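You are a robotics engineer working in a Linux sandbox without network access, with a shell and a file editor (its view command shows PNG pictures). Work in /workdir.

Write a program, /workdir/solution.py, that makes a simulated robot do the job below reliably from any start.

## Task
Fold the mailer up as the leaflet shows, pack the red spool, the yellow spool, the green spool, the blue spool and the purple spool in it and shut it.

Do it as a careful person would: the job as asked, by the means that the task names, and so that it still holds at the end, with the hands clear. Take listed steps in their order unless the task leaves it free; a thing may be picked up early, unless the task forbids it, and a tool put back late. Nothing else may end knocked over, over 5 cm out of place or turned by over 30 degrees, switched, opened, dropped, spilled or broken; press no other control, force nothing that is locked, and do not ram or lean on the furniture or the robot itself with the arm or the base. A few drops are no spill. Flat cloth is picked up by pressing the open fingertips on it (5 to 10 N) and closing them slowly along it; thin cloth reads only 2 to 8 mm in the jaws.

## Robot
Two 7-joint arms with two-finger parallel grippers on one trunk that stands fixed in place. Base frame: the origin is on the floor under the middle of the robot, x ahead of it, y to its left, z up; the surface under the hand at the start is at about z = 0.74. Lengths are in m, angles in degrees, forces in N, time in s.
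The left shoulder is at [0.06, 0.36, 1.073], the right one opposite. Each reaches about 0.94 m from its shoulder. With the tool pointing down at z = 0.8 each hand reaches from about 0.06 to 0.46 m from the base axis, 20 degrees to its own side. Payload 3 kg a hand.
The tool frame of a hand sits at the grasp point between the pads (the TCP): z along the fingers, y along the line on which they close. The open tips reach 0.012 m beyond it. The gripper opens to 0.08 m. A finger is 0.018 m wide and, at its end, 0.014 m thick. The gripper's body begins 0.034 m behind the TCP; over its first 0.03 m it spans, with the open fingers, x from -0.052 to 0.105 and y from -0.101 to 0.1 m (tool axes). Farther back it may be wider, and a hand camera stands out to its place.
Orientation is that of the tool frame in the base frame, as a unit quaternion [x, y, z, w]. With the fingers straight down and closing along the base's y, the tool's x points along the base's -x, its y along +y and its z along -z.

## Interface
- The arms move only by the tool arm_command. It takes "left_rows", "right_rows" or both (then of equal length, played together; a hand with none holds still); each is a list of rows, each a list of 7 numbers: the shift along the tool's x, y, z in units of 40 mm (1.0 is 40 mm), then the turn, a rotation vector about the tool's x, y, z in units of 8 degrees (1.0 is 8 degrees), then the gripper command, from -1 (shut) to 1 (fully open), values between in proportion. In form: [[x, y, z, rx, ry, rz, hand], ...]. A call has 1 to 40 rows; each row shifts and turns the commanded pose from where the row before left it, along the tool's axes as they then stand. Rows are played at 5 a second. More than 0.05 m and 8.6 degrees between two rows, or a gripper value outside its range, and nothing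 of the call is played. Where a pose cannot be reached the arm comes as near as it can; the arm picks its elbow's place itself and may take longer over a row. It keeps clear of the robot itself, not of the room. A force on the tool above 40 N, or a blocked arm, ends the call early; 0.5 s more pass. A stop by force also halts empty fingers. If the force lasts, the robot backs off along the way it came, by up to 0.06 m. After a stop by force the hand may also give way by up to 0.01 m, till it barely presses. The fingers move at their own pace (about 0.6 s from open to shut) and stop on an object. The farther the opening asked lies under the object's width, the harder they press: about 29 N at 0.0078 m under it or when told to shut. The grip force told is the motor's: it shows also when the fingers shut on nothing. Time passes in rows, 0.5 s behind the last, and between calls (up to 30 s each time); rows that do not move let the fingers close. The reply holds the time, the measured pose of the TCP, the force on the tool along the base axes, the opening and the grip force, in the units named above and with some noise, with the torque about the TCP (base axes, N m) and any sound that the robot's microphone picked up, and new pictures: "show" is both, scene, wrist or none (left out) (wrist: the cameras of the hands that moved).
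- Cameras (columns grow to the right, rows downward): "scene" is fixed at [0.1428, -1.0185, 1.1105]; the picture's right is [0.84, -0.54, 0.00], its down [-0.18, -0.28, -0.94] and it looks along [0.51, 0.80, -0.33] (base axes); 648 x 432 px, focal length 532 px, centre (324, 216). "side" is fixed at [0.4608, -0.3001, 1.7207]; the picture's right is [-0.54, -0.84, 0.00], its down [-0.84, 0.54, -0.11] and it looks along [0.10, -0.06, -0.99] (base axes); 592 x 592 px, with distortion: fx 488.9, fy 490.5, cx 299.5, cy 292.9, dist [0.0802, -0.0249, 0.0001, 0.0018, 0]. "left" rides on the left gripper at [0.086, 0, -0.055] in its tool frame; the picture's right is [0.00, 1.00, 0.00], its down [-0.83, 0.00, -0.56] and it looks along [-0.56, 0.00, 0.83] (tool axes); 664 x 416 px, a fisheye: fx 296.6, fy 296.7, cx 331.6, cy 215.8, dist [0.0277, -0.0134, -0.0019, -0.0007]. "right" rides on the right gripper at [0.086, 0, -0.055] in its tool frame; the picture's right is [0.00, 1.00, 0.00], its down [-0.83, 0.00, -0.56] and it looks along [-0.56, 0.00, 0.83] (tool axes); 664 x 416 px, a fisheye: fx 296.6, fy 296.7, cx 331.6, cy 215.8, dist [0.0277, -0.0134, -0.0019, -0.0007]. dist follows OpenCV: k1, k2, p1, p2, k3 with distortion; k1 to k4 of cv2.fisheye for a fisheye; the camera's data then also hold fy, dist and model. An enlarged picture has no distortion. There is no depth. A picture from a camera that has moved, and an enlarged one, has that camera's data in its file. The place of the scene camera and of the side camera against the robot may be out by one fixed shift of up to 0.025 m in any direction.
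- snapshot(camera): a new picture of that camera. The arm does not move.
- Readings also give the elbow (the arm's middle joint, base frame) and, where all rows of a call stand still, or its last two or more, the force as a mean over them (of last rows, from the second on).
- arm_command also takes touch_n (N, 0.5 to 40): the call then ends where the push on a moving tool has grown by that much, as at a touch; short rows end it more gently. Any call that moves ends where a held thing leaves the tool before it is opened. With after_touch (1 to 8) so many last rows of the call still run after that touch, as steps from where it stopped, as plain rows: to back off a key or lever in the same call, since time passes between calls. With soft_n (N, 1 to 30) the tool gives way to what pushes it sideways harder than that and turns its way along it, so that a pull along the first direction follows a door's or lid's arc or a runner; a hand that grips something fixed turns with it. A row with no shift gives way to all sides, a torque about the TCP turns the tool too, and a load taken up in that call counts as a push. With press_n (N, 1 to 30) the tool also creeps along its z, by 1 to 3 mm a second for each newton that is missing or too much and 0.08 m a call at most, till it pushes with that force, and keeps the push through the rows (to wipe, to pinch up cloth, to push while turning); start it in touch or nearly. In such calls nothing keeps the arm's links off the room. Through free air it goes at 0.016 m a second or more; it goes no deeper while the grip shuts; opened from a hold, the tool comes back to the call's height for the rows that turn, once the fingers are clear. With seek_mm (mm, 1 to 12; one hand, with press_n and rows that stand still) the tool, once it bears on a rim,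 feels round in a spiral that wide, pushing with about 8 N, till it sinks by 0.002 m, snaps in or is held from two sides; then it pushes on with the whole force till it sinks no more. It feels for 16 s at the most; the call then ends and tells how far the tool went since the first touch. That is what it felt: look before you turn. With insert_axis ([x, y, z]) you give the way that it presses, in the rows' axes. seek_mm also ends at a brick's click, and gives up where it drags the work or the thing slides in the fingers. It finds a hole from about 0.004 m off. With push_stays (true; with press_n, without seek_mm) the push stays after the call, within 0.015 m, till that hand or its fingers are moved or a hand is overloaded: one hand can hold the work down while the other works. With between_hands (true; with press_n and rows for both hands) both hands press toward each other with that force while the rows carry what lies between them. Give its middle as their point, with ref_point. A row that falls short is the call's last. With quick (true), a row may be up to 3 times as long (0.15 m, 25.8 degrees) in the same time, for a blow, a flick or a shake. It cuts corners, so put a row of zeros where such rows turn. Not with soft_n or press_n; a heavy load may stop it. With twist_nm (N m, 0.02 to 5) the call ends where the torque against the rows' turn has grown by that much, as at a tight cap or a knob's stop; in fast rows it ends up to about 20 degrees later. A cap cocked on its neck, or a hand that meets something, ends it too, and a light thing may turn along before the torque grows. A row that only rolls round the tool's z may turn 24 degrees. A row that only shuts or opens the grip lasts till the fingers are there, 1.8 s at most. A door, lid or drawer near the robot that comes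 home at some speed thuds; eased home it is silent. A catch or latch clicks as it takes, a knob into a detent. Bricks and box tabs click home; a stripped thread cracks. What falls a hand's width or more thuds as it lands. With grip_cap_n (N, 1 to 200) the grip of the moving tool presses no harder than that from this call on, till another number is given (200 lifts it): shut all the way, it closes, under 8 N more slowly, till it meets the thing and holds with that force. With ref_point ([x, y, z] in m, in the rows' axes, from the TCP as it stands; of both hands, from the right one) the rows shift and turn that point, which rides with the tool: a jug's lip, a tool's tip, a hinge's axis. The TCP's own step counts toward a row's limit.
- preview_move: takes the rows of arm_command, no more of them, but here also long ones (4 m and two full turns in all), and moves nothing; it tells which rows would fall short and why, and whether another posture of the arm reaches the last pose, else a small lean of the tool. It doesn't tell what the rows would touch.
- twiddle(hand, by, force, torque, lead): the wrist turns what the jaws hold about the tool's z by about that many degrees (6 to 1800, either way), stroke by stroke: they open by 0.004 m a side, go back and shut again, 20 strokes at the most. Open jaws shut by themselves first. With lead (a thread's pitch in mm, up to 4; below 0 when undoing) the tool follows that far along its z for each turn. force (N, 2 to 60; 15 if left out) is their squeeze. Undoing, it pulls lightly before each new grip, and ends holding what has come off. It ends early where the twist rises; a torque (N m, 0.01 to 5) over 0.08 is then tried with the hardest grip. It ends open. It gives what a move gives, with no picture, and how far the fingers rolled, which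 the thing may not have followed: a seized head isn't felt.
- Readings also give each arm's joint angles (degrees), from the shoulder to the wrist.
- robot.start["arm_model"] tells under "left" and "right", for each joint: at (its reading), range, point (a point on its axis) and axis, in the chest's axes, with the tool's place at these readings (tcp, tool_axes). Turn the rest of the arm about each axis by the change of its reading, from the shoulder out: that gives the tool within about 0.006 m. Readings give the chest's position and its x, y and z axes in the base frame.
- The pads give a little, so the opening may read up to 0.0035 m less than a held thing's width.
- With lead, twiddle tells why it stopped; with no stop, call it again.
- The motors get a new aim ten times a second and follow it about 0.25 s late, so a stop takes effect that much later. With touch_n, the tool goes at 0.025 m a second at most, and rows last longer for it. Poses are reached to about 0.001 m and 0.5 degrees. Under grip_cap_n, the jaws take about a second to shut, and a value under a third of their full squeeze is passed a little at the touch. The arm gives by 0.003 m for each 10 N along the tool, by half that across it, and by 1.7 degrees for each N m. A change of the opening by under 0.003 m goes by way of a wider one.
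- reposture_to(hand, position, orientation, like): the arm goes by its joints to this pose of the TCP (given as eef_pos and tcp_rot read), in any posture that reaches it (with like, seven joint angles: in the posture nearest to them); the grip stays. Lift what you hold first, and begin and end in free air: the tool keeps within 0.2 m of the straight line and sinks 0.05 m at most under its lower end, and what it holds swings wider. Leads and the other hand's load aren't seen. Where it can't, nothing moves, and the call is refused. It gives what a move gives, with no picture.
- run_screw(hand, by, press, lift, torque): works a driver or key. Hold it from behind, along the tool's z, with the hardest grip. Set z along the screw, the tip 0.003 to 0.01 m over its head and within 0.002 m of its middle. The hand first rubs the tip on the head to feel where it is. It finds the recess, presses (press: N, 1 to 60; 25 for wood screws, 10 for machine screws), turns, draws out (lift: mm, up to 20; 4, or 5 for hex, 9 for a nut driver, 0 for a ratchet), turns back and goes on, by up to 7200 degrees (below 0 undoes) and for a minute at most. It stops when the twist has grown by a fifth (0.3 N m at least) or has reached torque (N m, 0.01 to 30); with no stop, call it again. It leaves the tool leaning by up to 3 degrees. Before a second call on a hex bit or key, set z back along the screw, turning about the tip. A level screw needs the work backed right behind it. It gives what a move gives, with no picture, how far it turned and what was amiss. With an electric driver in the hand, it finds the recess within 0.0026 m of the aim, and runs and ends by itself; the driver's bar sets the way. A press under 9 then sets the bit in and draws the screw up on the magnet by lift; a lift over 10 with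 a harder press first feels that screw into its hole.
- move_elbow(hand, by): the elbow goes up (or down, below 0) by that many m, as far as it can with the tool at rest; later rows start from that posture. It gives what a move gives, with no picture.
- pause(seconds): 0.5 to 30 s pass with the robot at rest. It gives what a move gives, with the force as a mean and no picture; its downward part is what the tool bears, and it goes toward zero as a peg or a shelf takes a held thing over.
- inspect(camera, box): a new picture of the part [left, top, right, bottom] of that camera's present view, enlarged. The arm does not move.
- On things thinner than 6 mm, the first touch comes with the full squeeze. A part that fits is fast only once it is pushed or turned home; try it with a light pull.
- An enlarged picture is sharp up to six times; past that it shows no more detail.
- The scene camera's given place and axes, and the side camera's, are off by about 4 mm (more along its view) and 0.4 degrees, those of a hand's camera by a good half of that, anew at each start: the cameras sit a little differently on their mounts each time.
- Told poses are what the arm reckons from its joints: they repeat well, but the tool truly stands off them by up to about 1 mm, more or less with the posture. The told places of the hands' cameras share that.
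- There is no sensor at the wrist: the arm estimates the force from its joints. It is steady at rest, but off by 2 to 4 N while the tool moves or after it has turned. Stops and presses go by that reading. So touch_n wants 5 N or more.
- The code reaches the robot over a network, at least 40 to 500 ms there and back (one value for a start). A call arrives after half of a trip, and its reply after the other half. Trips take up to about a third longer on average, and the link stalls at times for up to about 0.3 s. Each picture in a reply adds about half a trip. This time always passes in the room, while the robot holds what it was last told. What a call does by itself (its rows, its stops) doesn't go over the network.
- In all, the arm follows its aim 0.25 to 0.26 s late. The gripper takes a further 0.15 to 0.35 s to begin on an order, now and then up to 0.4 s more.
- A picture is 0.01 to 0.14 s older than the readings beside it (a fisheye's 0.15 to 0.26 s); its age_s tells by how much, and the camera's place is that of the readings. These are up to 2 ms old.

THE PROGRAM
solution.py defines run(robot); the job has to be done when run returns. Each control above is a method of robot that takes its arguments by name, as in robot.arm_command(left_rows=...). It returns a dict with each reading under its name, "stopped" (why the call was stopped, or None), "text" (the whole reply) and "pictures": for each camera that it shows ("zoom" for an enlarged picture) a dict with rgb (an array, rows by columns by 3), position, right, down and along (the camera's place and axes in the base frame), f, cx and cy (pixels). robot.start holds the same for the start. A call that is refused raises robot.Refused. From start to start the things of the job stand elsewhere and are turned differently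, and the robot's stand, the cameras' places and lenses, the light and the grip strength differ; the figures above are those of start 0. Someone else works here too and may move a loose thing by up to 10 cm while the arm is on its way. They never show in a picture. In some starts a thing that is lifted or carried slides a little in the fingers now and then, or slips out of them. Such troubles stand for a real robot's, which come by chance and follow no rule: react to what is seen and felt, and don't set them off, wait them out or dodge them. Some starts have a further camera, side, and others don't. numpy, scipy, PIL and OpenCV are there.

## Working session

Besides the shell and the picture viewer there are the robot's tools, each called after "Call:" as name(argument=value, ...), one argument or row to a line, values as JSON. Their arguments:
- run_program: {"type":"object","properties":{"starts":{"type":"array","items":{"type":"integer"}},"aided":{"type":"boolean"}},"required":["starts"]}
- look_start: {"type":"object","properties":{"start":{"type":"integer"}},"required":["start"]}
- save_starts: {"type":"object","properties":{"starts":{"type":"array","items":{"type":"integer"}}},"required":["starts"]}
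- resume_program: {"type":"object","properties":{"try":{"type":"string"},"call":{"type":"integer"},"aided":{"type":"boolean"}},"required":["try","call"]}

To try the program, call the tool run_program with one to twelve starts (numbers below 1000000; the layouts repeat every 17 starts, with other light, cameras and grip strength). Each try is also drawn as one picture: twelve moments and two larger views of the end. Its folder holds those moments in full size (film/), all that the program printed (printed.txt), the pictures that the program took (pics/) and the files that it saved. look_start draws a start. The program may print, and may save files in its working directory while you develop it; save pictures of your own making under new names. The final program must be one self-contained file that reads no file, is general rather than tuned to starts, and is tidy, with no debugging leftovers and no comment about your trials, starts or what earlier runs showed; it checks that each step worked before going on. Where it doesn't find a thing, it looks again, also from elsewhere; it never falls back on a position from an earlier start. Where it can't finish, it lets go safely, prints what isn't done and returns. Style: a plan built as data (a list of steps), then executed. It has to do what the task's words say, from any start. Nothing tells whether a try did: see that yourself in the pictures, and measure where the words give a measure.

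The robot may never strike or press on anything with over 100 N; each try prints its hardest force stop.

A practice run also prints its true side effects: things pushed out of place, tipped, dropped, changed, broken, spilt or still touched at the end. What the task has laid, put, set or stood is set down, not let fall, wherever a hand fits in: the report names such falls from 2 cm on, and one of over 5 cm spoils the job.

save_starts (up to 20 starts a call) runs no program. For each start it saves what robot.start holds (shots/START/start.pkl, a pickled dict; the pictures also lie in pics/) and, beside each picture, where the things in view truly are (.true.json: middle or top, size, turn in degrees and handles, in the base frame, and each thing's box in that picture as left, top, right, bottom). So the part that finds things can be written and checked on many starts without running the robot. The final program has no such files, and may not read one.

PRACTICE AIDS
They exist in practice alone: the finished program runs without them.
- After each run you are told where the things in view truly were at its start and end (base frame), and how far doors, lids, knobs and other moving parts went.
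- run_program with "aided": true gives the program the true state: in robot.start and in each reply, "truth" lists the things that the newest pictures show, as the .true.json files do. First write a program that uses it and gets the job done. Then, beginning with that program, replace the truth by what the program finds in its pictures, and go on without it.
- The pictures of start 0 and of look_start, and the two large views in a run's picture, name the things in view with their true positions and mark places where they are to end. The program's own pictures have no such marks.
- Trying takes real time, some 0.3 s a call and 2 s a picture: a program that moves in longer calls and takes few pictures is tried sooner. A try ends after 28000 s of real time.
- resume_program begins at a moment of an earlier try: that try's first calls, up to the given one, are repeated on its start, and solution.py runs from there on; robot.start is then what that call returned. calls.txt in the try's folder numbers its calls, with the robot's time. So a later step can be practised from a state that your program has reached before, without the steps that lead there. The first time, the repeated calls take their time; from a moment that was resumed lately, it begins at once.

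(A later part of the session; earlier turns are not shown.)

```bash
cd /workdir && cat src/fold.py
```

```text
# ---------------------------------------------------------------- folding the tray

OVER_TRAY, OVER_LID = 65, 215         # safe heights for the fingertips
SKIM = 0.4                            # a fingertip that pushes the card's edge stays this far off the table


def hold(job, hand, x, y, other, lean=12):
    """Press the card on the table with one hand, while the other hand goes to the aim other.

    The right elbow is swung out for this, so that the left wrist gets past that forearm.
    """
    arms, s = job.arms, SIDE[hand]

    def at(z, pace, lean=lean):
        return job.frame.aim((s * x, y, z), 90 * s, (lean * s, 0), pace=pace, contact=(FINGER_HALF * s, 0))

    waiting = job.frame.aim((-s * 150, 0, other[2]), -90 * s)
    arms.travel({hand: at(30, BRISK, 12), OTHER[hand]: waiting}, OVER_TRAY)
    if hand == "right" and arms.twist() > -55:
        arms.note(arms.robot.move_elbow(hand=hand, by=-0.02 - min(arms.twist() + 55, 55) / 1000))
    arms.travel({hand: at(7, BRISK), OTHER[hand]: other}, 0)
    arms.go(hand, at(0, CREEP), at(-5, SLOW))


def fold_side(job, hand):
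    """Catch the side's edge with a fingertip, lift it, then get under it and push it well past upright."""
    arms, s, name, length = job.arms, SIDE[hand], hand + " side", 45

    def at(out, z, pace=EASY):
        lean = s * np.interp(out, [-14, 5], [12, 0]), 0
        return job.frame.aim((s * (91.5 + out), 0, z), 90 * s, lean, pace=pace, contact=(-s * FINGER_HALF, 0))

    hold(job, OTHER[hand], 55, 0, at(length + 7, OVER_TRAY, FAST))
    job.look(hand, loose=[name])
    if job.angles[name] < 15:
        level, bite = arms.feel_table({hand: at(length + 6, 0)})[hand] + SKIM, length - 5
        arms.go(hand, *[at(length + 6, level)] * 2,
                *(at(bite * cos(a), bite * sin(a) + level, SLOW) for a in (0, *range(0, 56, 5))),
                *(at((length + 5) * cos(a), length * sin(a) - 5) for a in (43, 27)))
    arms.go(hand, at(length + 5, 3),
            *(at((length - 2) * cos(a), length * sin(a) - 10) for a in range(20, 91, 10)),
            *(at(35 * cos(a) + 1.4 * sin(a), 1.4 + 35 * sin(a) - 1.4 * cos(a)) for a in np.linspace(97, 142, 7)))
    arms.wait(4)
    arms.go(hand, *(at(35 * cos(a), 35 * sin(a)) for a in (120, 100, 80, 50)), at(length, OVER_TRAY, FAST))
    job.look(hand, loose=[name], expect={name: 79})
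    job.require(job.angles[name] > 45, f"the {name} doesn't stand")


# How an ear is swept: its end of the side, where the finger pushes it, how far the hand turns with it and leans
# away from it, how far it is swept, for how long, and where it springs back to.
Sweep = namedtuple("Sweep", "end radius z follow lean angle seconds rest")
SWEEPS = {"back": Sweep(1, 43, 18, 0, 12, 165, 2, 90), "front": Sweep(-1, 33, 14, 50, 5, 105, 0.5, 57)}


def fold_ears(job, hand):
    """Sweep a side's two ears round their corners, pushing low down so that the side stays upright."""
    arms, s = job.arms, SIDE[hand]
    ears = {f"{hand} {end} ear": sweep for end, sweep in SWEEPS.items()}

    def at(sweep, a, z=None, pace=EASY):
        e, turned = sweep.end, np.clip(a, 0, sweep.follow)
        inward, outward = sweep.radius * sin(a) - 1.4 * cos(a), sweep.radius * cos(a) + 1.4 * sin(a)
        corner = turn(s * e * turned * UP) @ [s * FINGER_HALF * np.clip((a - turned - 90) / 20, -1, 1), -e * FINGER, 0]
        lean = s * np.interp(a, [70, 130], [13, 0]), e * np.interp(a, [45, 95], [0, sweep.lean])
        return job.frame.aim((s * (91.5 - inward), e * (63.2 + outward), z or sweep.z), s * (90 + e * turned), lean,
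                             pace=pace, contact=corner[:2])

    beside = job.frame.aim((s * 115, 0, 95), s * 90)
    hold(job, OTHER[hand], 68, 0, beside)
    job.look(hand)
    for name, sweep in ears.items():
        arms.travel({hand: at(sweep, -27, pace=BRISK)}, 72)
        arms.go(hand, *(at(sweep, a) for a in np.linspace(0, sweep.angle, 8)))
        arms.wait(sweep.seconds)
        arms.go(hand, *(at(sweep, a) for a in np.linspace(sweep.angle, 45, 5)[1:]), at(sweep, 45, 72, FAST))
    arms.go(hand, beside)
    job.look(*HANDS, loose=list(ears), expect={name: sweep.rest for name, sweep in ears.items()})
    for name, sweep in ears.items():
        job.require(job.angles[name] > sweep.rest - 30, f"the {name} isn't folded in")


def unwind_wrist(job):
    """Work near the right shoulder can turn that wrist over, which shortens the arm's reach."""
    arms = job.arms
    if not -105 < arms.twist() < 60:
        arms.travel({"left": ASIDE["left"]}, OVER_TRAY)
        arms.go("right", aim((380, -340, 130), 90, (-12, 0)))
        arms.note(arms.robot.reposture_to(hand="right", position=arms.reading["right_eef_pos"],
                                          orientation=arms.reading["right_tcp_rot"], like=[0, 0, 0, 160, 0, 20, -80]))
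        arms.trim("right")


def lift_front(job):
    """Lift the blank's front edge once, so that it stays off the table."""
    arms, length = job.arms, 95.5

    def at(out, z, pace=SLOW):
        return job.frame.aim((-20, -66.5 - out, z), -90, pace=pace, contact=(0, FINGER))

    hold(job, "right", 76, 33, at(length + 8, OVER_TRAY, FAST), lean=0)
    job.look("left", loose=["front wall"])
    if job.front_edge()[2] < 14:
        level = arms.feel_table({"left": at(length + 6, 0)})["left"] + SKIM
        arc = [(length - 5 - 0.08 * a, a) for a in (0, *range(0, 61, 3))]
        arms.go("left", *[at(length + 6, level)] * 2,
                *(at(r * cos(a), r * sin(a) + level, 6 if a else SLOW) for r, a in arc),
                *(at((length + 8) * cos(a), length * sin(a) - 5, EASY) for a in (50, 35, 20)),
                at(length + 12, OVER_TRAY, FAST))
        job.look("left", loose=["front wall"], expect={"front wall": 12, "wall top": 12})
    job.require(job.front_edge()[2] > 11, "the front wall lies flat")


def roll_front(job):
    """Curl the front over the ears with one finger, and pinch the inner wall against the outer one."""
    arms = job.arms

    def leading(y, z, opening=50, pace=8):
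        return job.frame.aim((-6, y - FINGER - opening / 2, z), -90, opening=opening, pace=pace)

    def trailing(y, z, opening, pace=SLOW):
        return job.frame.aim((-6, y + opening / 2, z), -90, opening=opening, pace=pace)

    hold(job, "right", 75, 100, leading(-185, OVER_TRAY, pace=FAST))
    job.look("left")
    _, out, high = job.front_edge()
    start, short = np.clip(high - 12, 2, 18), max(0, 88 - np.hypot(out + 66.5, high))
    curl = ((-165, start), (-156, start), (-152, 22), (-146, 36), (-130, 56 - short), (-114, 67 - short),
            (-95, 74 - short), (-80, 78 - short), (-66, 79 - short), (-45, 75 - short / 2))
    arms.go("left", leading(-185, start + 6, pace=BRISK), *(leading(*point) for point in curl))
    job.look(*HANDS, expect={"front wall": 79, "wall top": 46, "inner wall": 12,
                             "left front ear": 88, "right front ear": 88})
    down = (-73, 49, 38), (-72, 40, 38), (-68.5, 28, 38), (-68, 21, 31), (-68, 7, 31)
    arms.go("left", leading(-28, 64, pace=SLOW), leading(-22, 53, pace=SLOW), *(trailing(*point) for point in down))
    for _ in range(3):
        arms.go("left", *[trailing(-69, 7, 24)] * 3, *[trailing(-65, 6, 0)] * 4)
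        if arms.opening("left") < 11.5:
            break
    thickness = arms.opening("left")
    arms.go("left", *[trailing(-78, 9, 30)] * 3, trailing(-78, OVER_TRAY, 30, BRISK))
    job.require(7 < thickness < 11.5, "the inner wall isn't rolled in")


def seat_front(job):
    """Press on the rolled wall till its tabs are home in the floor's slots."""
    arms = job.arms

    def at(z, pace=SLOW):
        return job.frame.aim((0, -62, z), -90, pace=pace)

    arms.travel({"left": at(OVER_TRAY, FAST)}, OVER_TRAY)
    job.look("left", expect={name: 90 for name in TRAY})
    arms.go("left", at(54, EASY), at(38))
    height = arms.measured("left")[2]
    arms.go("left", at(OVER_TRAY, EASY))
    job.require(45 < height < 49.8, "the front wall isn't seated")


TRAY = ["front wall", "wall top", "inner wall",
        *(f"{hand} {name}" for hand in HANDS for name in ("side", "front ear", "back ear"))]


# ---------------------------------------------------------------- folding the lid

def raise_lid(job):
    """Tip the tray by its front wall, so that a finger gets under the lid, and swing the lid up."""
    arms = job.arms

    def wall(z, opening=0, tilt=0, pace=SLOW):
        point = -40, -67.9 + 4.8 * cos(tilt) - z * sin(tilt), z * cos(tilt) + 4.8 * sin(tilt)
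        return job.frame.aim(point, -90, (0, -tilt), opening, pace)

    def under(a, x=56, pace=20):
        point = x, 66.5 + 180 * cos(a) + FINGER * min(1, a / 50), 180 * sin(a)
        return job.frame.aim(point, 90, (38, 0), pace=pace, contact=(-FINGER_HALF, 0))

    arms.travel({"left": wall(70, 34, pace=FAST), "right": under(17, 112, FAST)}, OVER_TRAY)
    job.look("left")
    arms.travel({"left": wall(8, 34, pace=BRISK)}, 0)
    arms.go("left", wall(5, 34), *[wall(5)] * 5, *(wall(5, tilt=a) for a in np.linspace(0, 17, 9)))
    arms.go("right", under(17, pace=EASY))
    arms.move({"right": [under(a) for a in np.linspace(18, 32, 9)],
               "left": [*(wall(5, tilt=a) for a in np.linspace(17, 0, 9)), wall(-5)]})
    arms.go("right", *(under(a) for a in range(35, 111, 5)))
    arms.wait(2.5)
    arms.go("right", *(under(a) for a in range(100, 44, -11)), under(45, 170, FAST))
    arms.go("left", wall(5), *[wall(5, 34)] * 3, wall(70, 34, pace=BRISK))
    view_lid(job, expect={"back wall": 50, "lid": 7})
    job.require(job.angles["back wall"] > 28, "the back wall isn't up")


def view_lid(job, **options):
    """Look at the open box from both sides."""
    job.arms.travel({hand: job.frame.aim((SIDE[hand] * 170, 70, OVER_LID), SIDE[hand] * 50, opening=60)
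                     for hand in HANDS}, 0)
    job.look(*HANDS, loose=["back wall", "lid"], **options)


def lid_axes(back, lid):
    """The middle of the lid's hinge, the way out along the lid, and the way its inside faces."""
    out = np.array([0, cos(back + lid), sin(back + lid)])
    return np.array([0, 66.5 + 45.5 * cos(back), 1.4 + 45.5 * sin(back)]), out, np.cross(ACROSS, out)


class Fold(namedtuple("Fold", "frame point along out inward slant yaw")):
    """A crease in the air: a point of it, its direction, the way out along the flat panel and the way it folds."""

    def aim(self, angle, radius, opening, ahead=0.0, pace=EASY):
        """Jaws astride the panel as it stands at this angle, reaching in at a slant from the crease's end."""
        panel = self.out * cos(angle) + self.inward * sin(angle)
        normal = self.inward * cos(angle) - self.out * sin(angle)
        z = -self.along * cos(self.slant) - panel * sin(self.slant)
        x = panel * cos(self.slant) - self.along * sin(self.slant)
        tip = self.frame.to_base(self.point + radius * panel + ahead * normal)
        return aim_along(tip, self.frame.axes @ np.c_[x, np.cross(z, x), z], self.yaw, opening, pace)

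    def swing(self, start, end):
        return [self.aim(a, 26, 0) for a in np.linspace(start, end, abs(end - start) // 7 + 2)[1:]]


def fold_wings_and_flap(job):
    """Crease the wings and the flap, one hand at a time, while the other hand steadies the lid by a wing."""
    arms = job.arms
    hinge, out, inward = lid_axes(job.angles["back wall"], job.angles["lid"])
    wings = {hand: Fold(job.frame, hinge + 80 * out + 87 * s * ACROSS, out, s * ACROSS, inward, 55, 30 * s)
             for hand, s in SIDE.items()}
    flap = Fold(job.frame, hinge + 123 * out + 48 * ACROSS, ACROSS, out, inward, 55, -20)

    def let_go(hand):
        return [*[wings[hand].aim(0, -16, 34, 9)] * 3, wings[hand].aim(0, 55, 34, 9)]

    arms.move({hand: [wing.aim(0, 70, 60, pace=FAST), wing.aim(0, 26, 60), *[wing.aim(0, 26, 0)] * 5]
               for hand, wing in wings.items()})
    job.require(min(map(arms.opening, HANDS)) > 1, "a wing isn't in the jaws")
    for hand in ("right", "left"):
        wing = wings[hand]
        arms.go(hand, *wing.swing(0, 112))
        arms.wait(2)
        arms.go(hand, *wing.swing(112, 66), *[wing.aim(66, 26, 25)] * 3, wing.aim(66, 55, 25),
                *(wing.aim(a, 55, 34, 9) for a in np.linspace(66, 0, 10)[1:]),
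                wing.aim(0, 25, 34, 9), wing.aim(0, -16, 34, 9, 6), *[wing.aim(0, -16, 9, 3.5)] * 5)
    over = let_go("right")[-1]
    over[:3] += 95 * job.frame.axes @ out
    arms.go("right", *let_go("right"), changed(over, pace=FAST), flap.aim(0, 62, 44, pace=FAST), flap.aim(0, 26, 44),
            *[flap.aim(0, 26, 0)] * 5)
    job.require(arms.opening("right") > 1, "the flap isn't in the jaws")
    arms.go("right", *flap.swing(0, 104))
    arms.go("right", *flap.swing(104, 55))
    arms.go("left", *let_go("left"))
    arms.go("right", *[flap.aim(55, 26, 25)] * 3, flap.aim(55, 75, 25))
    view_lid(job, expect={"left wing": 96, "right wing": 96, "flap": 54})


# ---------------------------------------------------------------- shutting

def shut(job):
    """Swing the lid over with the right hand, tuck the flap in with the left, and press the lid home."""
    arms, jaw_line = job.arms, np.array([-sin(15), cos(15)])

    def behind(back, lid, along, pace=EASY, opening=80):
        """The front finger against the outside of the lid."""
        hinge, out, inward = lid_axes(back, lid)
        return job.frame.aim(hinge + along * out - 3 * inward + 32 * ACROSS, 105, 25 * jaw_line, opening, pace,
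                             contact=-(opening / 2 + FINGER) * jaw_line)

    def astride(ajar, gap, above=0, pace=SLOW):
        """The front finger on the lid, the rear finger gap behind the back wall."""
        z = 48.4 + (68.5 - gap) * np.tan(np.radians(ajar)) + above
        return job.frame.aim((29, gap, z), 105, 25 * jaw_line, 80, pace, contact=-40 * jaw_line)

    def steady(z, pace, y=-68):
        return job.frame.aim((-108, y, z), 0, (0, -37), 80, pace)

    def tuck(ajar, droop, along=27, pace=SLOW):
        y = 66.5 - 123 * cos(ajar) - along * cos(droop) - 1.4 * sin(droop)
        z = 46.9 + 123 * sin(ajar) - along * sin(droop) + 1.4 * cos(droop)
        return job.frame.aim((-15, y, z), 0, (0, -23), 76, pace, contact=(0, FINGER_HALF))

    view_lid(job)
    resting = job.angles["back wall"], job.angles["lid"], 110
    start = behind(*resting, FAST, 0)
    start[:3] += job.frame.axes @ [0, 32, 0]
    arms.travel({"right": changed(start, z=OVER_LID), "left": steady(56, BRISK)}, 85)
    arms.go("left", steady(40, SLOW))
    arms.go("right", start, *(behind(*stage, 20, 0) for stage in np.linspace(resting, (85, 14, 97), 7)),
            *[behind(85, 14, 97, FAST)] * 3, *(behind(90, lid, 90) for lid in np.linspace(15, 53, 8)))
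    arms.go("left", steady(52, SLOW, -72), steady(60, BRISK, -110), job.frame.aim((-15, -112, 75), 0, (0, -23), 76))
    arms.trim("left")
    job.look("left", expect={"back wall": 91, "lid": 50})
    arms.go("right", astride(30, 4), astride(20, 4), astride(20, 0))
    arms.go("left", tuck(21, 0, 42, EASY), *(tuck(21, droop) for droop in range(5, 96, 15)))
    arms.move({"left": [tuck(17, 98, 25), tuck(13, 102, 19)], "right": [astride(16, 0), astride(11, 0)]})
    arms.go("left", job.frame.aim((-15, -100, 60), 0, (0, -23), 76, EASY))
    arms.go("right", astride(10, 3), astride(3, 3))
    job.require(arms.force("right")[2] < 18, "the flap stands on the front wall")
    arms.go("right", astride(0, 4, -2))
    arms.wait(3)
    arms.go("right", astride(0, 6, 10), astride(0, 10, 70, BRISK))
    view_lid(job, expect={"back wall": 88, "lid": 92, "flap": 88})
    job.require(job.angles["back wall"] + job.angles["lid"] > 175, "the lid stands ajar")
```

```bash
cd /workdir && cat src/carry.py
```

```text
# ---------------------------------------------------------------- moving spools

def grip_yaw(job, hand, colour, wanted):
    """The yaw near wanted at which the open fingers have room on both sides of the spool."""
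    taken = job.cluttered | job.spool_cells(but=colour)
    if job.angles["front wall"] > 45:
        taken |= cover(job.frame, PANELS["floor"].outline)
    room, place = room_from(taken), job.spools[colour]

    def merit(yaw):
        fingers = [room[cell_of(place + reach * np.array([-sin(yaw), cos(yaw)]))] for reach in (-44, 44)]
        return min(*fingers, 26) - abs(yaw - wanted) / 30

    return max(SIDE[hand] * np.arange(-15, 121, 15), key=merit)


def pick(job, hand, colour, yaw):
    """Look at a spool from close above it, and take it."""
    arms = job.arms
    for _ in range(4):
        place = job.spools[colour]
        arms.travel({hand: aim((*place, 75), grip_yaw(job, hand, colour, yaw), opening=64)}, 75)
        job.require(colour in job.look_at_spools(hand), f"the {colour} spool isn't to be seen")
        if apart(place, job.spools[colour]) < 12:
            break
    over = aim((*job.spools[colour], 40), arms.aim[hand][3], opening=64)
    arms.go(hand, over, changed(over, z=6, pace=EASY), *[changed(over, z=6, opening=12)] * 4)
    job.picked[hand] = colour, arms.aim[hand]
    require_held(job, hand, colour)


def has_spool(arms, hand):
    return arms.aim[hand][6] == 12 and 17 < arms.opening(hand) < 46


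def require_held(job, hand, colour):
    job.require(has_spool(job.arms, hand), f"the {colour} spool isn't in the jaws")


def put(job, hand, colour, way, goal):
    """Carry the spool by way of these aims, set it down at the aim goal and let go."""
    arms = job.arms
    height = way[-1][2]
    arms.go(hand, changed(arms.aim[hand], z=way[0][2], pace=BRISK), *(changed(a, opening=12) for a in way))
    require_held(job, hand, colour)
    goal = changed(goal, opening=12, pace=SLOW)
    arms.go(hand, changed(goal, z=goal[2] + 12, pace=BRISK), goal, *[changed(goal, opening=45)] * 3,
            changed(goal, z=max(height, 75), opening=45, pace=BRISK))


def park(job, colour, needed):
    """Set a spool down at the nearest free place off the needed cells."""
    place = job.spools[colour]
    hand = "left" if reaches("left", place) and place[1] > job.frame.origin[1] else "right"
    cells = np.moveaxis(GRID, -1, 0)
    on_table = (cells[0] > job.spot.origin[0] - 55) & (cells[1] > min(y for _, y in job.spools.values()) - 8)
    free = (on_table & reaches(hand, cells) & (reaches("left", cells) | (cells[1] < job.spot.origin[1]))
            & (room_from(needed) > 40) & (room_from(job.cluttered | job.spool_cells(but=colour)) > 58))
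    job.require(free.any(), f"there is no free place for the {colour} spool")
    goal = GRID[free][np.argmin(distance_from(place)[free])]
    job.arms.travel({OTHER[hand]: ASIDE[OTHER[hand]]}, OVER_TRAY)
    pick(job, hand, colour, 45 * SIDE[hand])
    goal = aim(goal + 6 * UP, job.arms.aim[hand][3])
    put(job, hand, colour, [changed(goal, z=54)], goal)
    job.spools[colour] = goal[:2]
    job.look_at_spools(hand)


def pack(job, colour, x, y, yaw):
    """Put a spool at its place in the box."""
    place = job.spools[colour]
    hand = "left" if reaches("left", place) and job.frame.from_base([*place, 0])[0] < 0 else "right"
    s = SIDE[hand]
    pick(job, hand, colour, s * yaw)
    way = [job.frame.aim((s * 205, -10, 64), s * yaw), job.frame.aim((x, y, 64), s * yaw)]
    put(job, hand, colour, way, job.frame.aim((x, y, 6 + CARD), s * yaw))
    seen = job.look_at_spools(hand)
    job.look(hand)
    job.arms.go(hand, job.frame.aim((s * 240, -10, 80), s * yaw, opening=64))
    job.require(colour in seen and job.is_packed(colour), f"the {colour} spool isn't in the box")


# ---------------------------------------------------------------- moving the blank

ASIDE = {"left": aim((520, 200, OVER_LID), -55, opening=70), "right": aim((590, -620, OVER_LID), 55, opening=70)}
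WORK_ROOM = mirrored((155, -66), (155, 232), (80, 276))    # what folding needs free of tall things
HAND_ROOM = [(-165, -265), (165, -265), (165, 190), (245, 190), (245, 500), (-165, 500)]    # ... and of spools

# Where a hand can bear on the flat blank's edge: the point, the yaw that faces it, and the opening.
Touch = namedtuple("Touch", "point yaw opening")
GRIPS = [(Touch((-136.5, 0), -90, 70), Touch((136.5, 0), 90, 70)),
         (Touch((-87.2, -143), -90, 0), Touch((87.2, -143), 90, 0)),
         (Touch((0, -165), 0, 76), Touch((0, 271), 180, 76))]
SHOVES = [Touch((s * 136, 44), s * 90, 70) for s in (-1, 1)]


def choose_spot(job):
    """Where both hands reach all round the blank, and nothing stands in their way."""

    def cost(frame):
        def distance(hand, *point):
            return apart(frame.to_base((*point, 0)), SHOULDER[hand])

        strains = (distance("left", -45, 215) - 868, distance("left", 0, -50) - 765, 322 - distance("right", 70, -105),
                   250 - frame.to_base((0, -225, 0))[0])
        return (np.sum(cover(frame, WORK_ROOM) & job.cluttered) * 6 + np.sum(np.maximum(strains, 0)) * 5
                + np.linalg.norm((frame.pose - (500, -200, 8)) * (1, 0.5, 3)))

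    return min((Frame(x, y, heading) for x in range(440, 511, 10) for y in range(-320, -179, 10)
                for heading in (0, 4, 8, 12)), key=cost)


def touching(frame, hand, touch, gap=0, z=0, pace=FAST):
    out = np.array([sin(touch.yaw), -cos(touch.yaw)])
    yaw = 90 * SIDE[hand] + wrap(frame.heading + touch.yaw - 90 * SIDE[hand])
    return aim(frame.to_base((*touch.point + (FINGER_HALF + gap) * out, z)), yaw, opening=touch.opening, pace=pace)


def can_grip(frame, grip):
    aims = {hand: touching(frame, hand, touch) for hand, touch in grip.items()}
    return all(reaches(hand, a) and abs(a[3] - 90 * SIDE[hand]) < 52 for hand, a in aims.items())


def way_between(start, goal, cluttered):
    """The blank's poses on its way. It goes toward the robot first; a wide turn is made where it has room."""
    swing = (goal.heading - start.heading + 130) % 360 - 130
    first = np.array([*start.to_base(MIDDLE)[:2], start.heading])
    last = np.array([*goal.to_base(MIDDLE)[:2], start.heading + swing])
    if abs(swing) > 55:
        cramped = np.maximum(0, 255 - room_from(cluttered & (GRID[..., 0] > 480)))
        pivot = GRID.reshape(-1, 3)[np.argmin(distance_from((535, -220)) + 5 * cramped), :2]
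        stops = [first, (*pivot, first[2]), (*pivot, last[2]), last]
    else:
        stops = [first, (min(first[0], last[0]), (first[1] + last[1]) / 2, first[2] + swing / 3), last]
    poses = [first]
    for stop in stops[1:]:
        poses += list(np.linspace(poses[-1], stop, int(np.linalg.norm((stop - poses[-1]) / (11, 11, 3))) + 2)[1:])
    return [Frame(*Frame(*pose).to_base(-MIDDLE)[:2], pose[2]) for pose in poses]


def plan_carries(frame, goal, cluttered):
    """The grips that bring the blank to the goal, each with the poses that it takes it through.

    Where the left hand can't reach the blank, the right hand shoves it over.
    """
    carries = []
    while len(carries) < 5 and (apart(frame.origin, goal.origin) > 9 or abs(wrap(frame.heading - goal.heading)) > 3):
        way = way_between(frame, goal, cluttered)
        grips = [dict(zip(HANDS, pair[::order])) for pair in GRIPS for order in (1, -1)]
        lengths = [next((i for i, pose in enumerate(way) if not can_grip(pose, grip)), len(way)) for grip in grips]
        if max(lengths) > 2:
            carries.append((grips[np.argmax(lengths)], way[:max(lengths)]))
        else:
            touch = min(SHOVES, key=lambda shove: frame.to_base((*shove.point, 0))[1])
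            way = [Frame(*frame.to_base(-far * sin(touch.yaw) * ACROSS)[:2], frame.heading) for far in range(0, 57, 8)]
            carries.append(({"right": touch}, way))
        frame = carries[-1][1][-1]
    return carries


def bring_blank(job):
    """Slide the blank to the work spot between the two hands, after setting aside the spools in its way."""
    arms = job.arms
    job.spot = choose_spot(job)
    for _ in range(20):
        unwind_wrist(job)
        carries = plan_carries(job.frame, job.spot, job.cluttered)
        needed = cover(job.spot, HAND_ROOM)
        for grip, way in carries:
            for pose in way:
                needed |= cover(pose, BLANK)
                for hand, touch in grip.items():
                    needed |= distance_from(touching(pose, hand, touch, -15)) < 55
        room = room_from(needed)
        in_the_way = [colour for colour, place in job.spools.items() if room[cell_of(place)] < 27]
        if in_the_way:
            park(job, max(in_the_way, key=lambda colour: job.spools[colour][1]), needed)
            continue
        if not carries:
            return
        grip, way = carries[0]
        arms.travel({**ASIDE, **{hand: touching(way[0], hand, touch, 8, 90) for hand, touch in grip.items()}}, 75)
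        job.look(*grip)
        error = job.frame.pose - way[0].pose
        if np.hypot(*error[:2]) > 10 or abs(wrap(error[2])) > 3:
            continue
        way = [Frame(*pose.pose + error * part) for pose, part in zip(way, np.linspace(1, 0, len(way)))]
        levels = arms.feel_table({hand: touching(way[0], hand, touch, 7) for hand, touch in grip.items()})
        stages = [(way[0], 7, SLOW), (way[0], 7, SLOW), (way[0], -2.5, 3), *((pose, -2.5, 6) for pose in way), (way[-1], 7, SLOW)]
        arms.move({hand: [*(touching(pose, hand, touch, gap, levels[hand] + SKIM + 0.2, pace) for pose, gap, pace in stages),
                          touching(way[-1], hand, touch, 8, 90)] for hand, touch in grip.items()})
        job.frame = way[-1]
        job.look(*grip)
    raise Trouble("the blank doesn't come to the work spot")
```

```bash
cd /workdir && cat src/plan.py src/dev.py
```

```text
# ---------------------------------------------------------------- the job

class Job:
    """What is known of the mailer, the spools and the table."""

    def __init__(self, robot):
        self.arms = Arms(robot)
        self.frame = None
        self.spot = None
        self.angles = dict.fromkeys(CREASES, 0.0)
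        self.spools = {}
        self.picked = {}
        self.cluttered = None
        self.mounts = {hand: np.zeros(6) for hand in HANDS}
        self.wood = {hand: View(hand, robot.start["pictures"][hand], {}).wood for hand in HANDS}

    @staticmethod
    def require(condition, complaint):
        if not condition:
            raise Trouble(complaint)

    def state(self):
        return np.r_[self.frame.pose, [self.angles[name] for name in CREASES]]

    def take(self, state):
        self.frame, self.angles = Frame(*state[:2], wrap(state[2])), dict(zip(CREASES, state[3:]))

    def front_edge(self):
        """The middle of the inner wall's free edge, in the mailer's axes."""
        shape, index = Shape(self.state()), list(PANELS).index("inner wall")
        return self.frame.from_base(shape.origins[index] + shape.axes[index] @ (0, -162, 0))

    def view(self, hand):
        picture = self.arms.note(self.arms.robot.snapshot(camera=hand))["pictures"][hand]
        view = View(hand, picture, {h: self.arms.measured(h) for h in HANDS}, self.wood[hand])
        view.mount(self.mounts[hand])
        return view

    def views_from(self, stations):
        views = []
        for aims in stations:
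            self.arms.travel(aims, min(a[2] for a in aims.values()))
            views += map(self.view, aims)
        return views

    def look(self, *hands, loose=(), expect=()):
        self.angles.update(expect)
        doubt = [4, 4, 2, *(8 if name in loose or self.angles[name] > 4 else 0 for name in CREASES)]
        state, _, self.agreement = fit([self.view(hand) for hand in hands], self.state(), self.mounts, doubt)
        self.take(state)

    def look_at_spools(self, hand):
        """Note the spools that stand near this hand, and tell which they are."""
        view = self.view(hand)
        seen = {colour: place for colour, place in find_spools([view], PLACES).items()
                if apart(place, view.eye) < 1.2 * view.eye[2]}
        self.spools.update(seen)
        return seen

    def spool_cells(self, but=None, radius=19):
        cells = np.zeros(GRID.shape[:2], bool)
        for colour, place in self.spools.items():
            if colour != but:
                cells |= distance_from(place) < radius
        return cells

    def is_packed(self, colour):
        x, y, _ = self.frame.from_base([*self.spools[colour], 0])
        return abs(x) < 66 and -45 < y < 49


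def survey(job):
    """Find the blank, the spools and the free part of the table, from several places."""
    views = job.views_from([{"left": aim((420, -60, 290), 0, opening=80), "right": aim((400, -480, 290), 0, opening=80)},
                            {"left": aim((600, -80, 290), -70, opening=80), "right": aim((620, -560, 290), 70, opening=80)}])
    flat = np.zeros(len(CREASES))
    fits = [fit(views, np.r_[pose, flat], job.mounts, np.r_[10, 10, 5, flat], 1)
            for pose in search(views, np.r_[560, -330, 0, flat], (210, 270, 180))]
    state, mounts, agreement = max(fits, key=lambda result: result[2])
    job.require(agreement > 0.7, "the flat mailer isn't to be seen")
    job.take(state)
    job.mounts = mounts
    for view in views:
        view.mount(mounts[view.hand])
    job.spools = find_spools(views, PLACES)
    job.require(len(job.spools) == len(PLACES), "a spool isn't to be seen")
    job.cluttered = find_clutter(views, (room_from(cover(job.frame, BLANK)) < 6) | job.spool_cells(radius=30))


def calibrate(job):
    """See the flat blank from three sides with each hand, which tells how the cameras sit on their mounts."""
    views = job.views_from([{hand: job.frame.aim((s * x, y, 130), s * yaw) for hand, s in SIDE.items()}
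                            for x, y, yaw in ((125, 170, 150), (110, 40, 90), (130, -40, 20))])
    state, mounts, agreement = fit(views, job.state(), job.mounts, np.r_[5, 5, 2, np.zeros(len(CREASES))], 1)
    job.require(agreement > 0.7, "the flat mailer isn't where it was put")
    job.take(state)
    job.mounts = mounts


# Where each spool goes in the box, and the yaw of the hand that sets it down.
PLACES = {"red": (-50, -7, 90), "yellow": (0, -7, 90), "green": (50, -7, 90), "blue": (31, 32, 0), "purple": (-31, 32, 0)}

Step = namedtuple("Step", "name act arguments", defaults=[()])
PLAN = [
    Step("find the things", survey),
    Step("bring the blank between the hands", bring_blank),
    Step("calibrate the cameras", calibrate),
    Step("fold the right side up", fold_side, ["right"]),
    Step("fold the left side up", fold_side, ["left"]),
    Step("fold the left ears in", fold_ears, ["left"]),
    Step("fold the right ears in", fold_ears, ["right"]),
    Step("lift the front wall", lift_front),
    Step("roll the inner wall over", roll_front),
    Step("seat the tabs", seat_front),
    Step("raise the back wall and the lid", raise_lid),
    Step("fold the wings and the flap in", fold_wings_and_flap),
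    *(Step(f"pack the {colour} spool", pack, [colour, *place]) for colour, place in PLACES.items()),
    Step("shut the lid", shut),
]



def let_go(job):
    """Put back a spool that is still held, release the card, and back the hands out, the lower one last."""
    arms = job.arms
    for hand in sorted(HANDS, key=lambda hand: -arms.aim[hand][2]):
        if has_spool(arms, hand):
            colour, place = job.picked[hand]
            put(job, hand, colour, [changed(place, z=70)], place)
        free = changed(arms.aim[hand], opening=40 if 1 < arms.opening(hand) < 40 else None, pace=EASY)
        back = free.copy()
        back[:3] -= 80 * tcp_of(free)[1][:, 2] * (free[2] < OVER_LID - 5)
        with suppress(Trouble):
            arms.go(hand, free, free, free, back)
    unwind_wrist(job)
    for hand in ("right", "left"):
        now = arms.aim[hand]
        arms.travel({hand: ASIDE[hand]}, OVER_LID if job.angles["back wall"] > 15 else now[2])


def find_again(job):
    """Look for the mailer and the spools anew, from higher up."""
    views = job.views_from([{"left": aim((450, -40, 290), -30, opening=80), "right": aim((430, -450, 290), 30, opening=80)}])
    job.look(*HANDS)
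    job.spools.update(find_spools(views, PLACES))


def attempt(job, step):
    """Do a step. After a mishap let go, look again and start it anew. Tells whether it is done."""
    for mishaps in range(3):
        try:
            if mishaps:
                let_go(job)
                if job.frame:
                    find_again(job)
            unwind_wrist(job)
            step.act(job, *step.arguments)
            return True
        except (Trouble, job.arms.robot.Refused) as trouble:
            print(f"Couldn't {step.name}: {trouble}")
    return False


def run(robot):
    job, left_to_do = Job(robot), list(PLAN)
    while left_to_do and attempt(job, left_to_do[0]):
        left_to_do.pop(0)
    if left_to_do:
        print("Not done:", "; ".join(step.name for step in left_to_do))
    attempt(job, Step("take the hands away", let_go))

# ---- development helpers (aided) ----
import pickle, traceback
np.set_printoptions(precision=1,suppress=True,linewidth=200)
TR={}; FRESH=[]; SHOTS=[]; NOW={'step':''}; USE_TRUTH=True; VERBOSE=True
TN={k:'mailer '+k.replace('wing','lid wing').replace('flap','lid flap') for k in CREASES}
AB={k:''.join(w[0] for w in k.split()) for k in CREASES}
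def log(*a): open('log.txt','a').write(' '.join(str(x) for x in a)+'\n')
def _take(r):
    if r.get('truth'):
        FRESH[:]=[t['name'] for t in r['truth']]
        for t in r['truth']: TR[t['name']]=t
def true_frame():
    m=TR['mailer']; c=np.array(m['centre'][:2])*1e3; a=m['yaw']
    return Frame(*c,wrap(a+90))
def true_state():
    ang={k:TR.get(TN[k],{}).get('now',0) for k in CREASES}
    if 'mailer back wall' not in FRESH and 'mailer lid' in FRESH:
        p=true_frame().from_base(np.array(TR['mailer lid']['pivot'])*1e3-TABLE_Z*UP); ang['back wall']=np.degrees(np.arctan2(p[2]-1.4,p[1]-66.5)); TR.setdefault('mailer back wall',{})['now']=ang['back wall']
    return np.r_[true_frame().pose,[ang[k] for k in CREASES]]
def show(st,fresh=True):
    return f"{st[0]:.0f},{st[1]:.0f},{st[2]:.0f} "+' '.join(f"{AB[k]}{v:.0f}" for k,v in zip(CREASES,st[3:]) if abs(v)>1.5 and not (k in TRAY and abs(v-90)<2.5) and (not fresh or TN[k] in FRESH or k=='back wall'))
_note=Arms.note; CALLS=[0]
def note(self,r):
    _take(r); CALLS[0]+=1
    if r.get('stopped'): log('  STOP',r['stopped'][:130])
    extra=[l for l in r.get('text','').split('\n') if l and not l.startswith(('t:','left_','right_','chest','left joints','right joints','stopped in','stops so far')) and 'times; it has' not in l]
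    _note(self,r)
    if not r.get('pictures'):
        if extra: log('  TEXT',' / '.join(extra)[:200])
        if VERBOSE and NOW.get('job') and NOW['job'].frame:
            fr=true_frame() if 'mailer' in TR else NOW['job'].frame
            log(f" .{CALLS[0]} {self.reading['t']:.0f}s",show(true_state())+f" t{TR['mailer']['tilt']}" if 'mailer' in TR else '',*[f"| {fr.from_base(self.measured(h)[:3]).round()} F{(self.force(h)@fr.axes).round()} o{self.opening(h):.0f} j{self.reading[h+'_joint angles'][4]:.0f}" for h in HANDS])
    return r
Arms.note=note
_view=Job.view
def view(self,hand):
    v=_view(self,hand); p=dict(v.picture); p['rgb']=cv2.imencode('.png',p['rgb'])[1]
    rec=dict(step=NOW['step'],call=CALLS[0],hand=hand,picture=p,hands=v.hands,wood=v.wood,mount=self.mounts[hand],truth=true_state() if 'mailer' in TR else None,spools={c:np.array(TR[c+' spool']['centre'])*1e3 for c in PLACES if c+' spool' in TR},prior=self.state() if self.frame else None,look=NOW.get('look'))
    pickle.dump(rec,open('looks.pkl','ab')); return v
Job.view=view
_look=Job.look
def look(self,*hands,**k):
    NOW['look']=(CALLS[0],k)
    try: _look(self,*hands,**k)
    except Trouble as e:
        log('  LOOK TROUBLE',e)
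        if not USE_TRUTH: raise
    finally: NOW['look']=None
    st=self.state()
    if 'mailer' in TR:
        t=true_state(); log(f'  look{CALLS[0]}',*[h[0] for h in hands],f'{self.agreement:.2f} err',(st-t)[:3],show(st,False))
        if USE_TRUTH: self.take(t)
    else: log(f'  look{CALLS[0]}',*[h[0] for h in hands],f'{self.agreement:.2f}',show(st,False))
Job.look=look
_las=Job.look_at_spools
def las(self,hand):
    seen=_las(self,hand); log('  spools',hand[0],*[f"{c}{p-np.array(TR[c+' spool']['centre'][:2])*1e3 if c+' spool' in TR else p.round()}" for c,p in seen.items()]); return seen
Job.look_at_spools=las
_attempt=attempt
def print(*a):
    import builtins,sys
    e=sys.exc_info()[1]
    log('TROUBLE',*[str(x)[:150] for x in a],[(f.name,f.lineno) for f in traceback.extract_tb(e.__traceback__)][1:] if e else '')
def attempt(job,step):
    NOW['step']=step.name; NOW['job']=job; log('##',step.name,CALLS[0],round(job.arms.reading['t']))
    ok=_attempt(job,step)
    if ok and step.act in (survey,calibrate): log('  mounts',*job.mounts.values(),'err',job.frame.pose-true_frame().pose if 'mailer' in TR else '')
    if ok and step.act is bring_blank: log('  spot',job.spot.pose)
    if ok: pickle.dump((step.name,CALLS[0],{k:(v.pose if isinstance(v,Frame) else v) for k,v in vars(job).items() if k!='arms'},job.arms.aim),open('jobs.pkl','ab'))
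    return ok
_run=run
def run(robot):
    _take(robot.start)
    try: _run(robot)
    except Exception: log(traceback.format_exc()[-900:])
```

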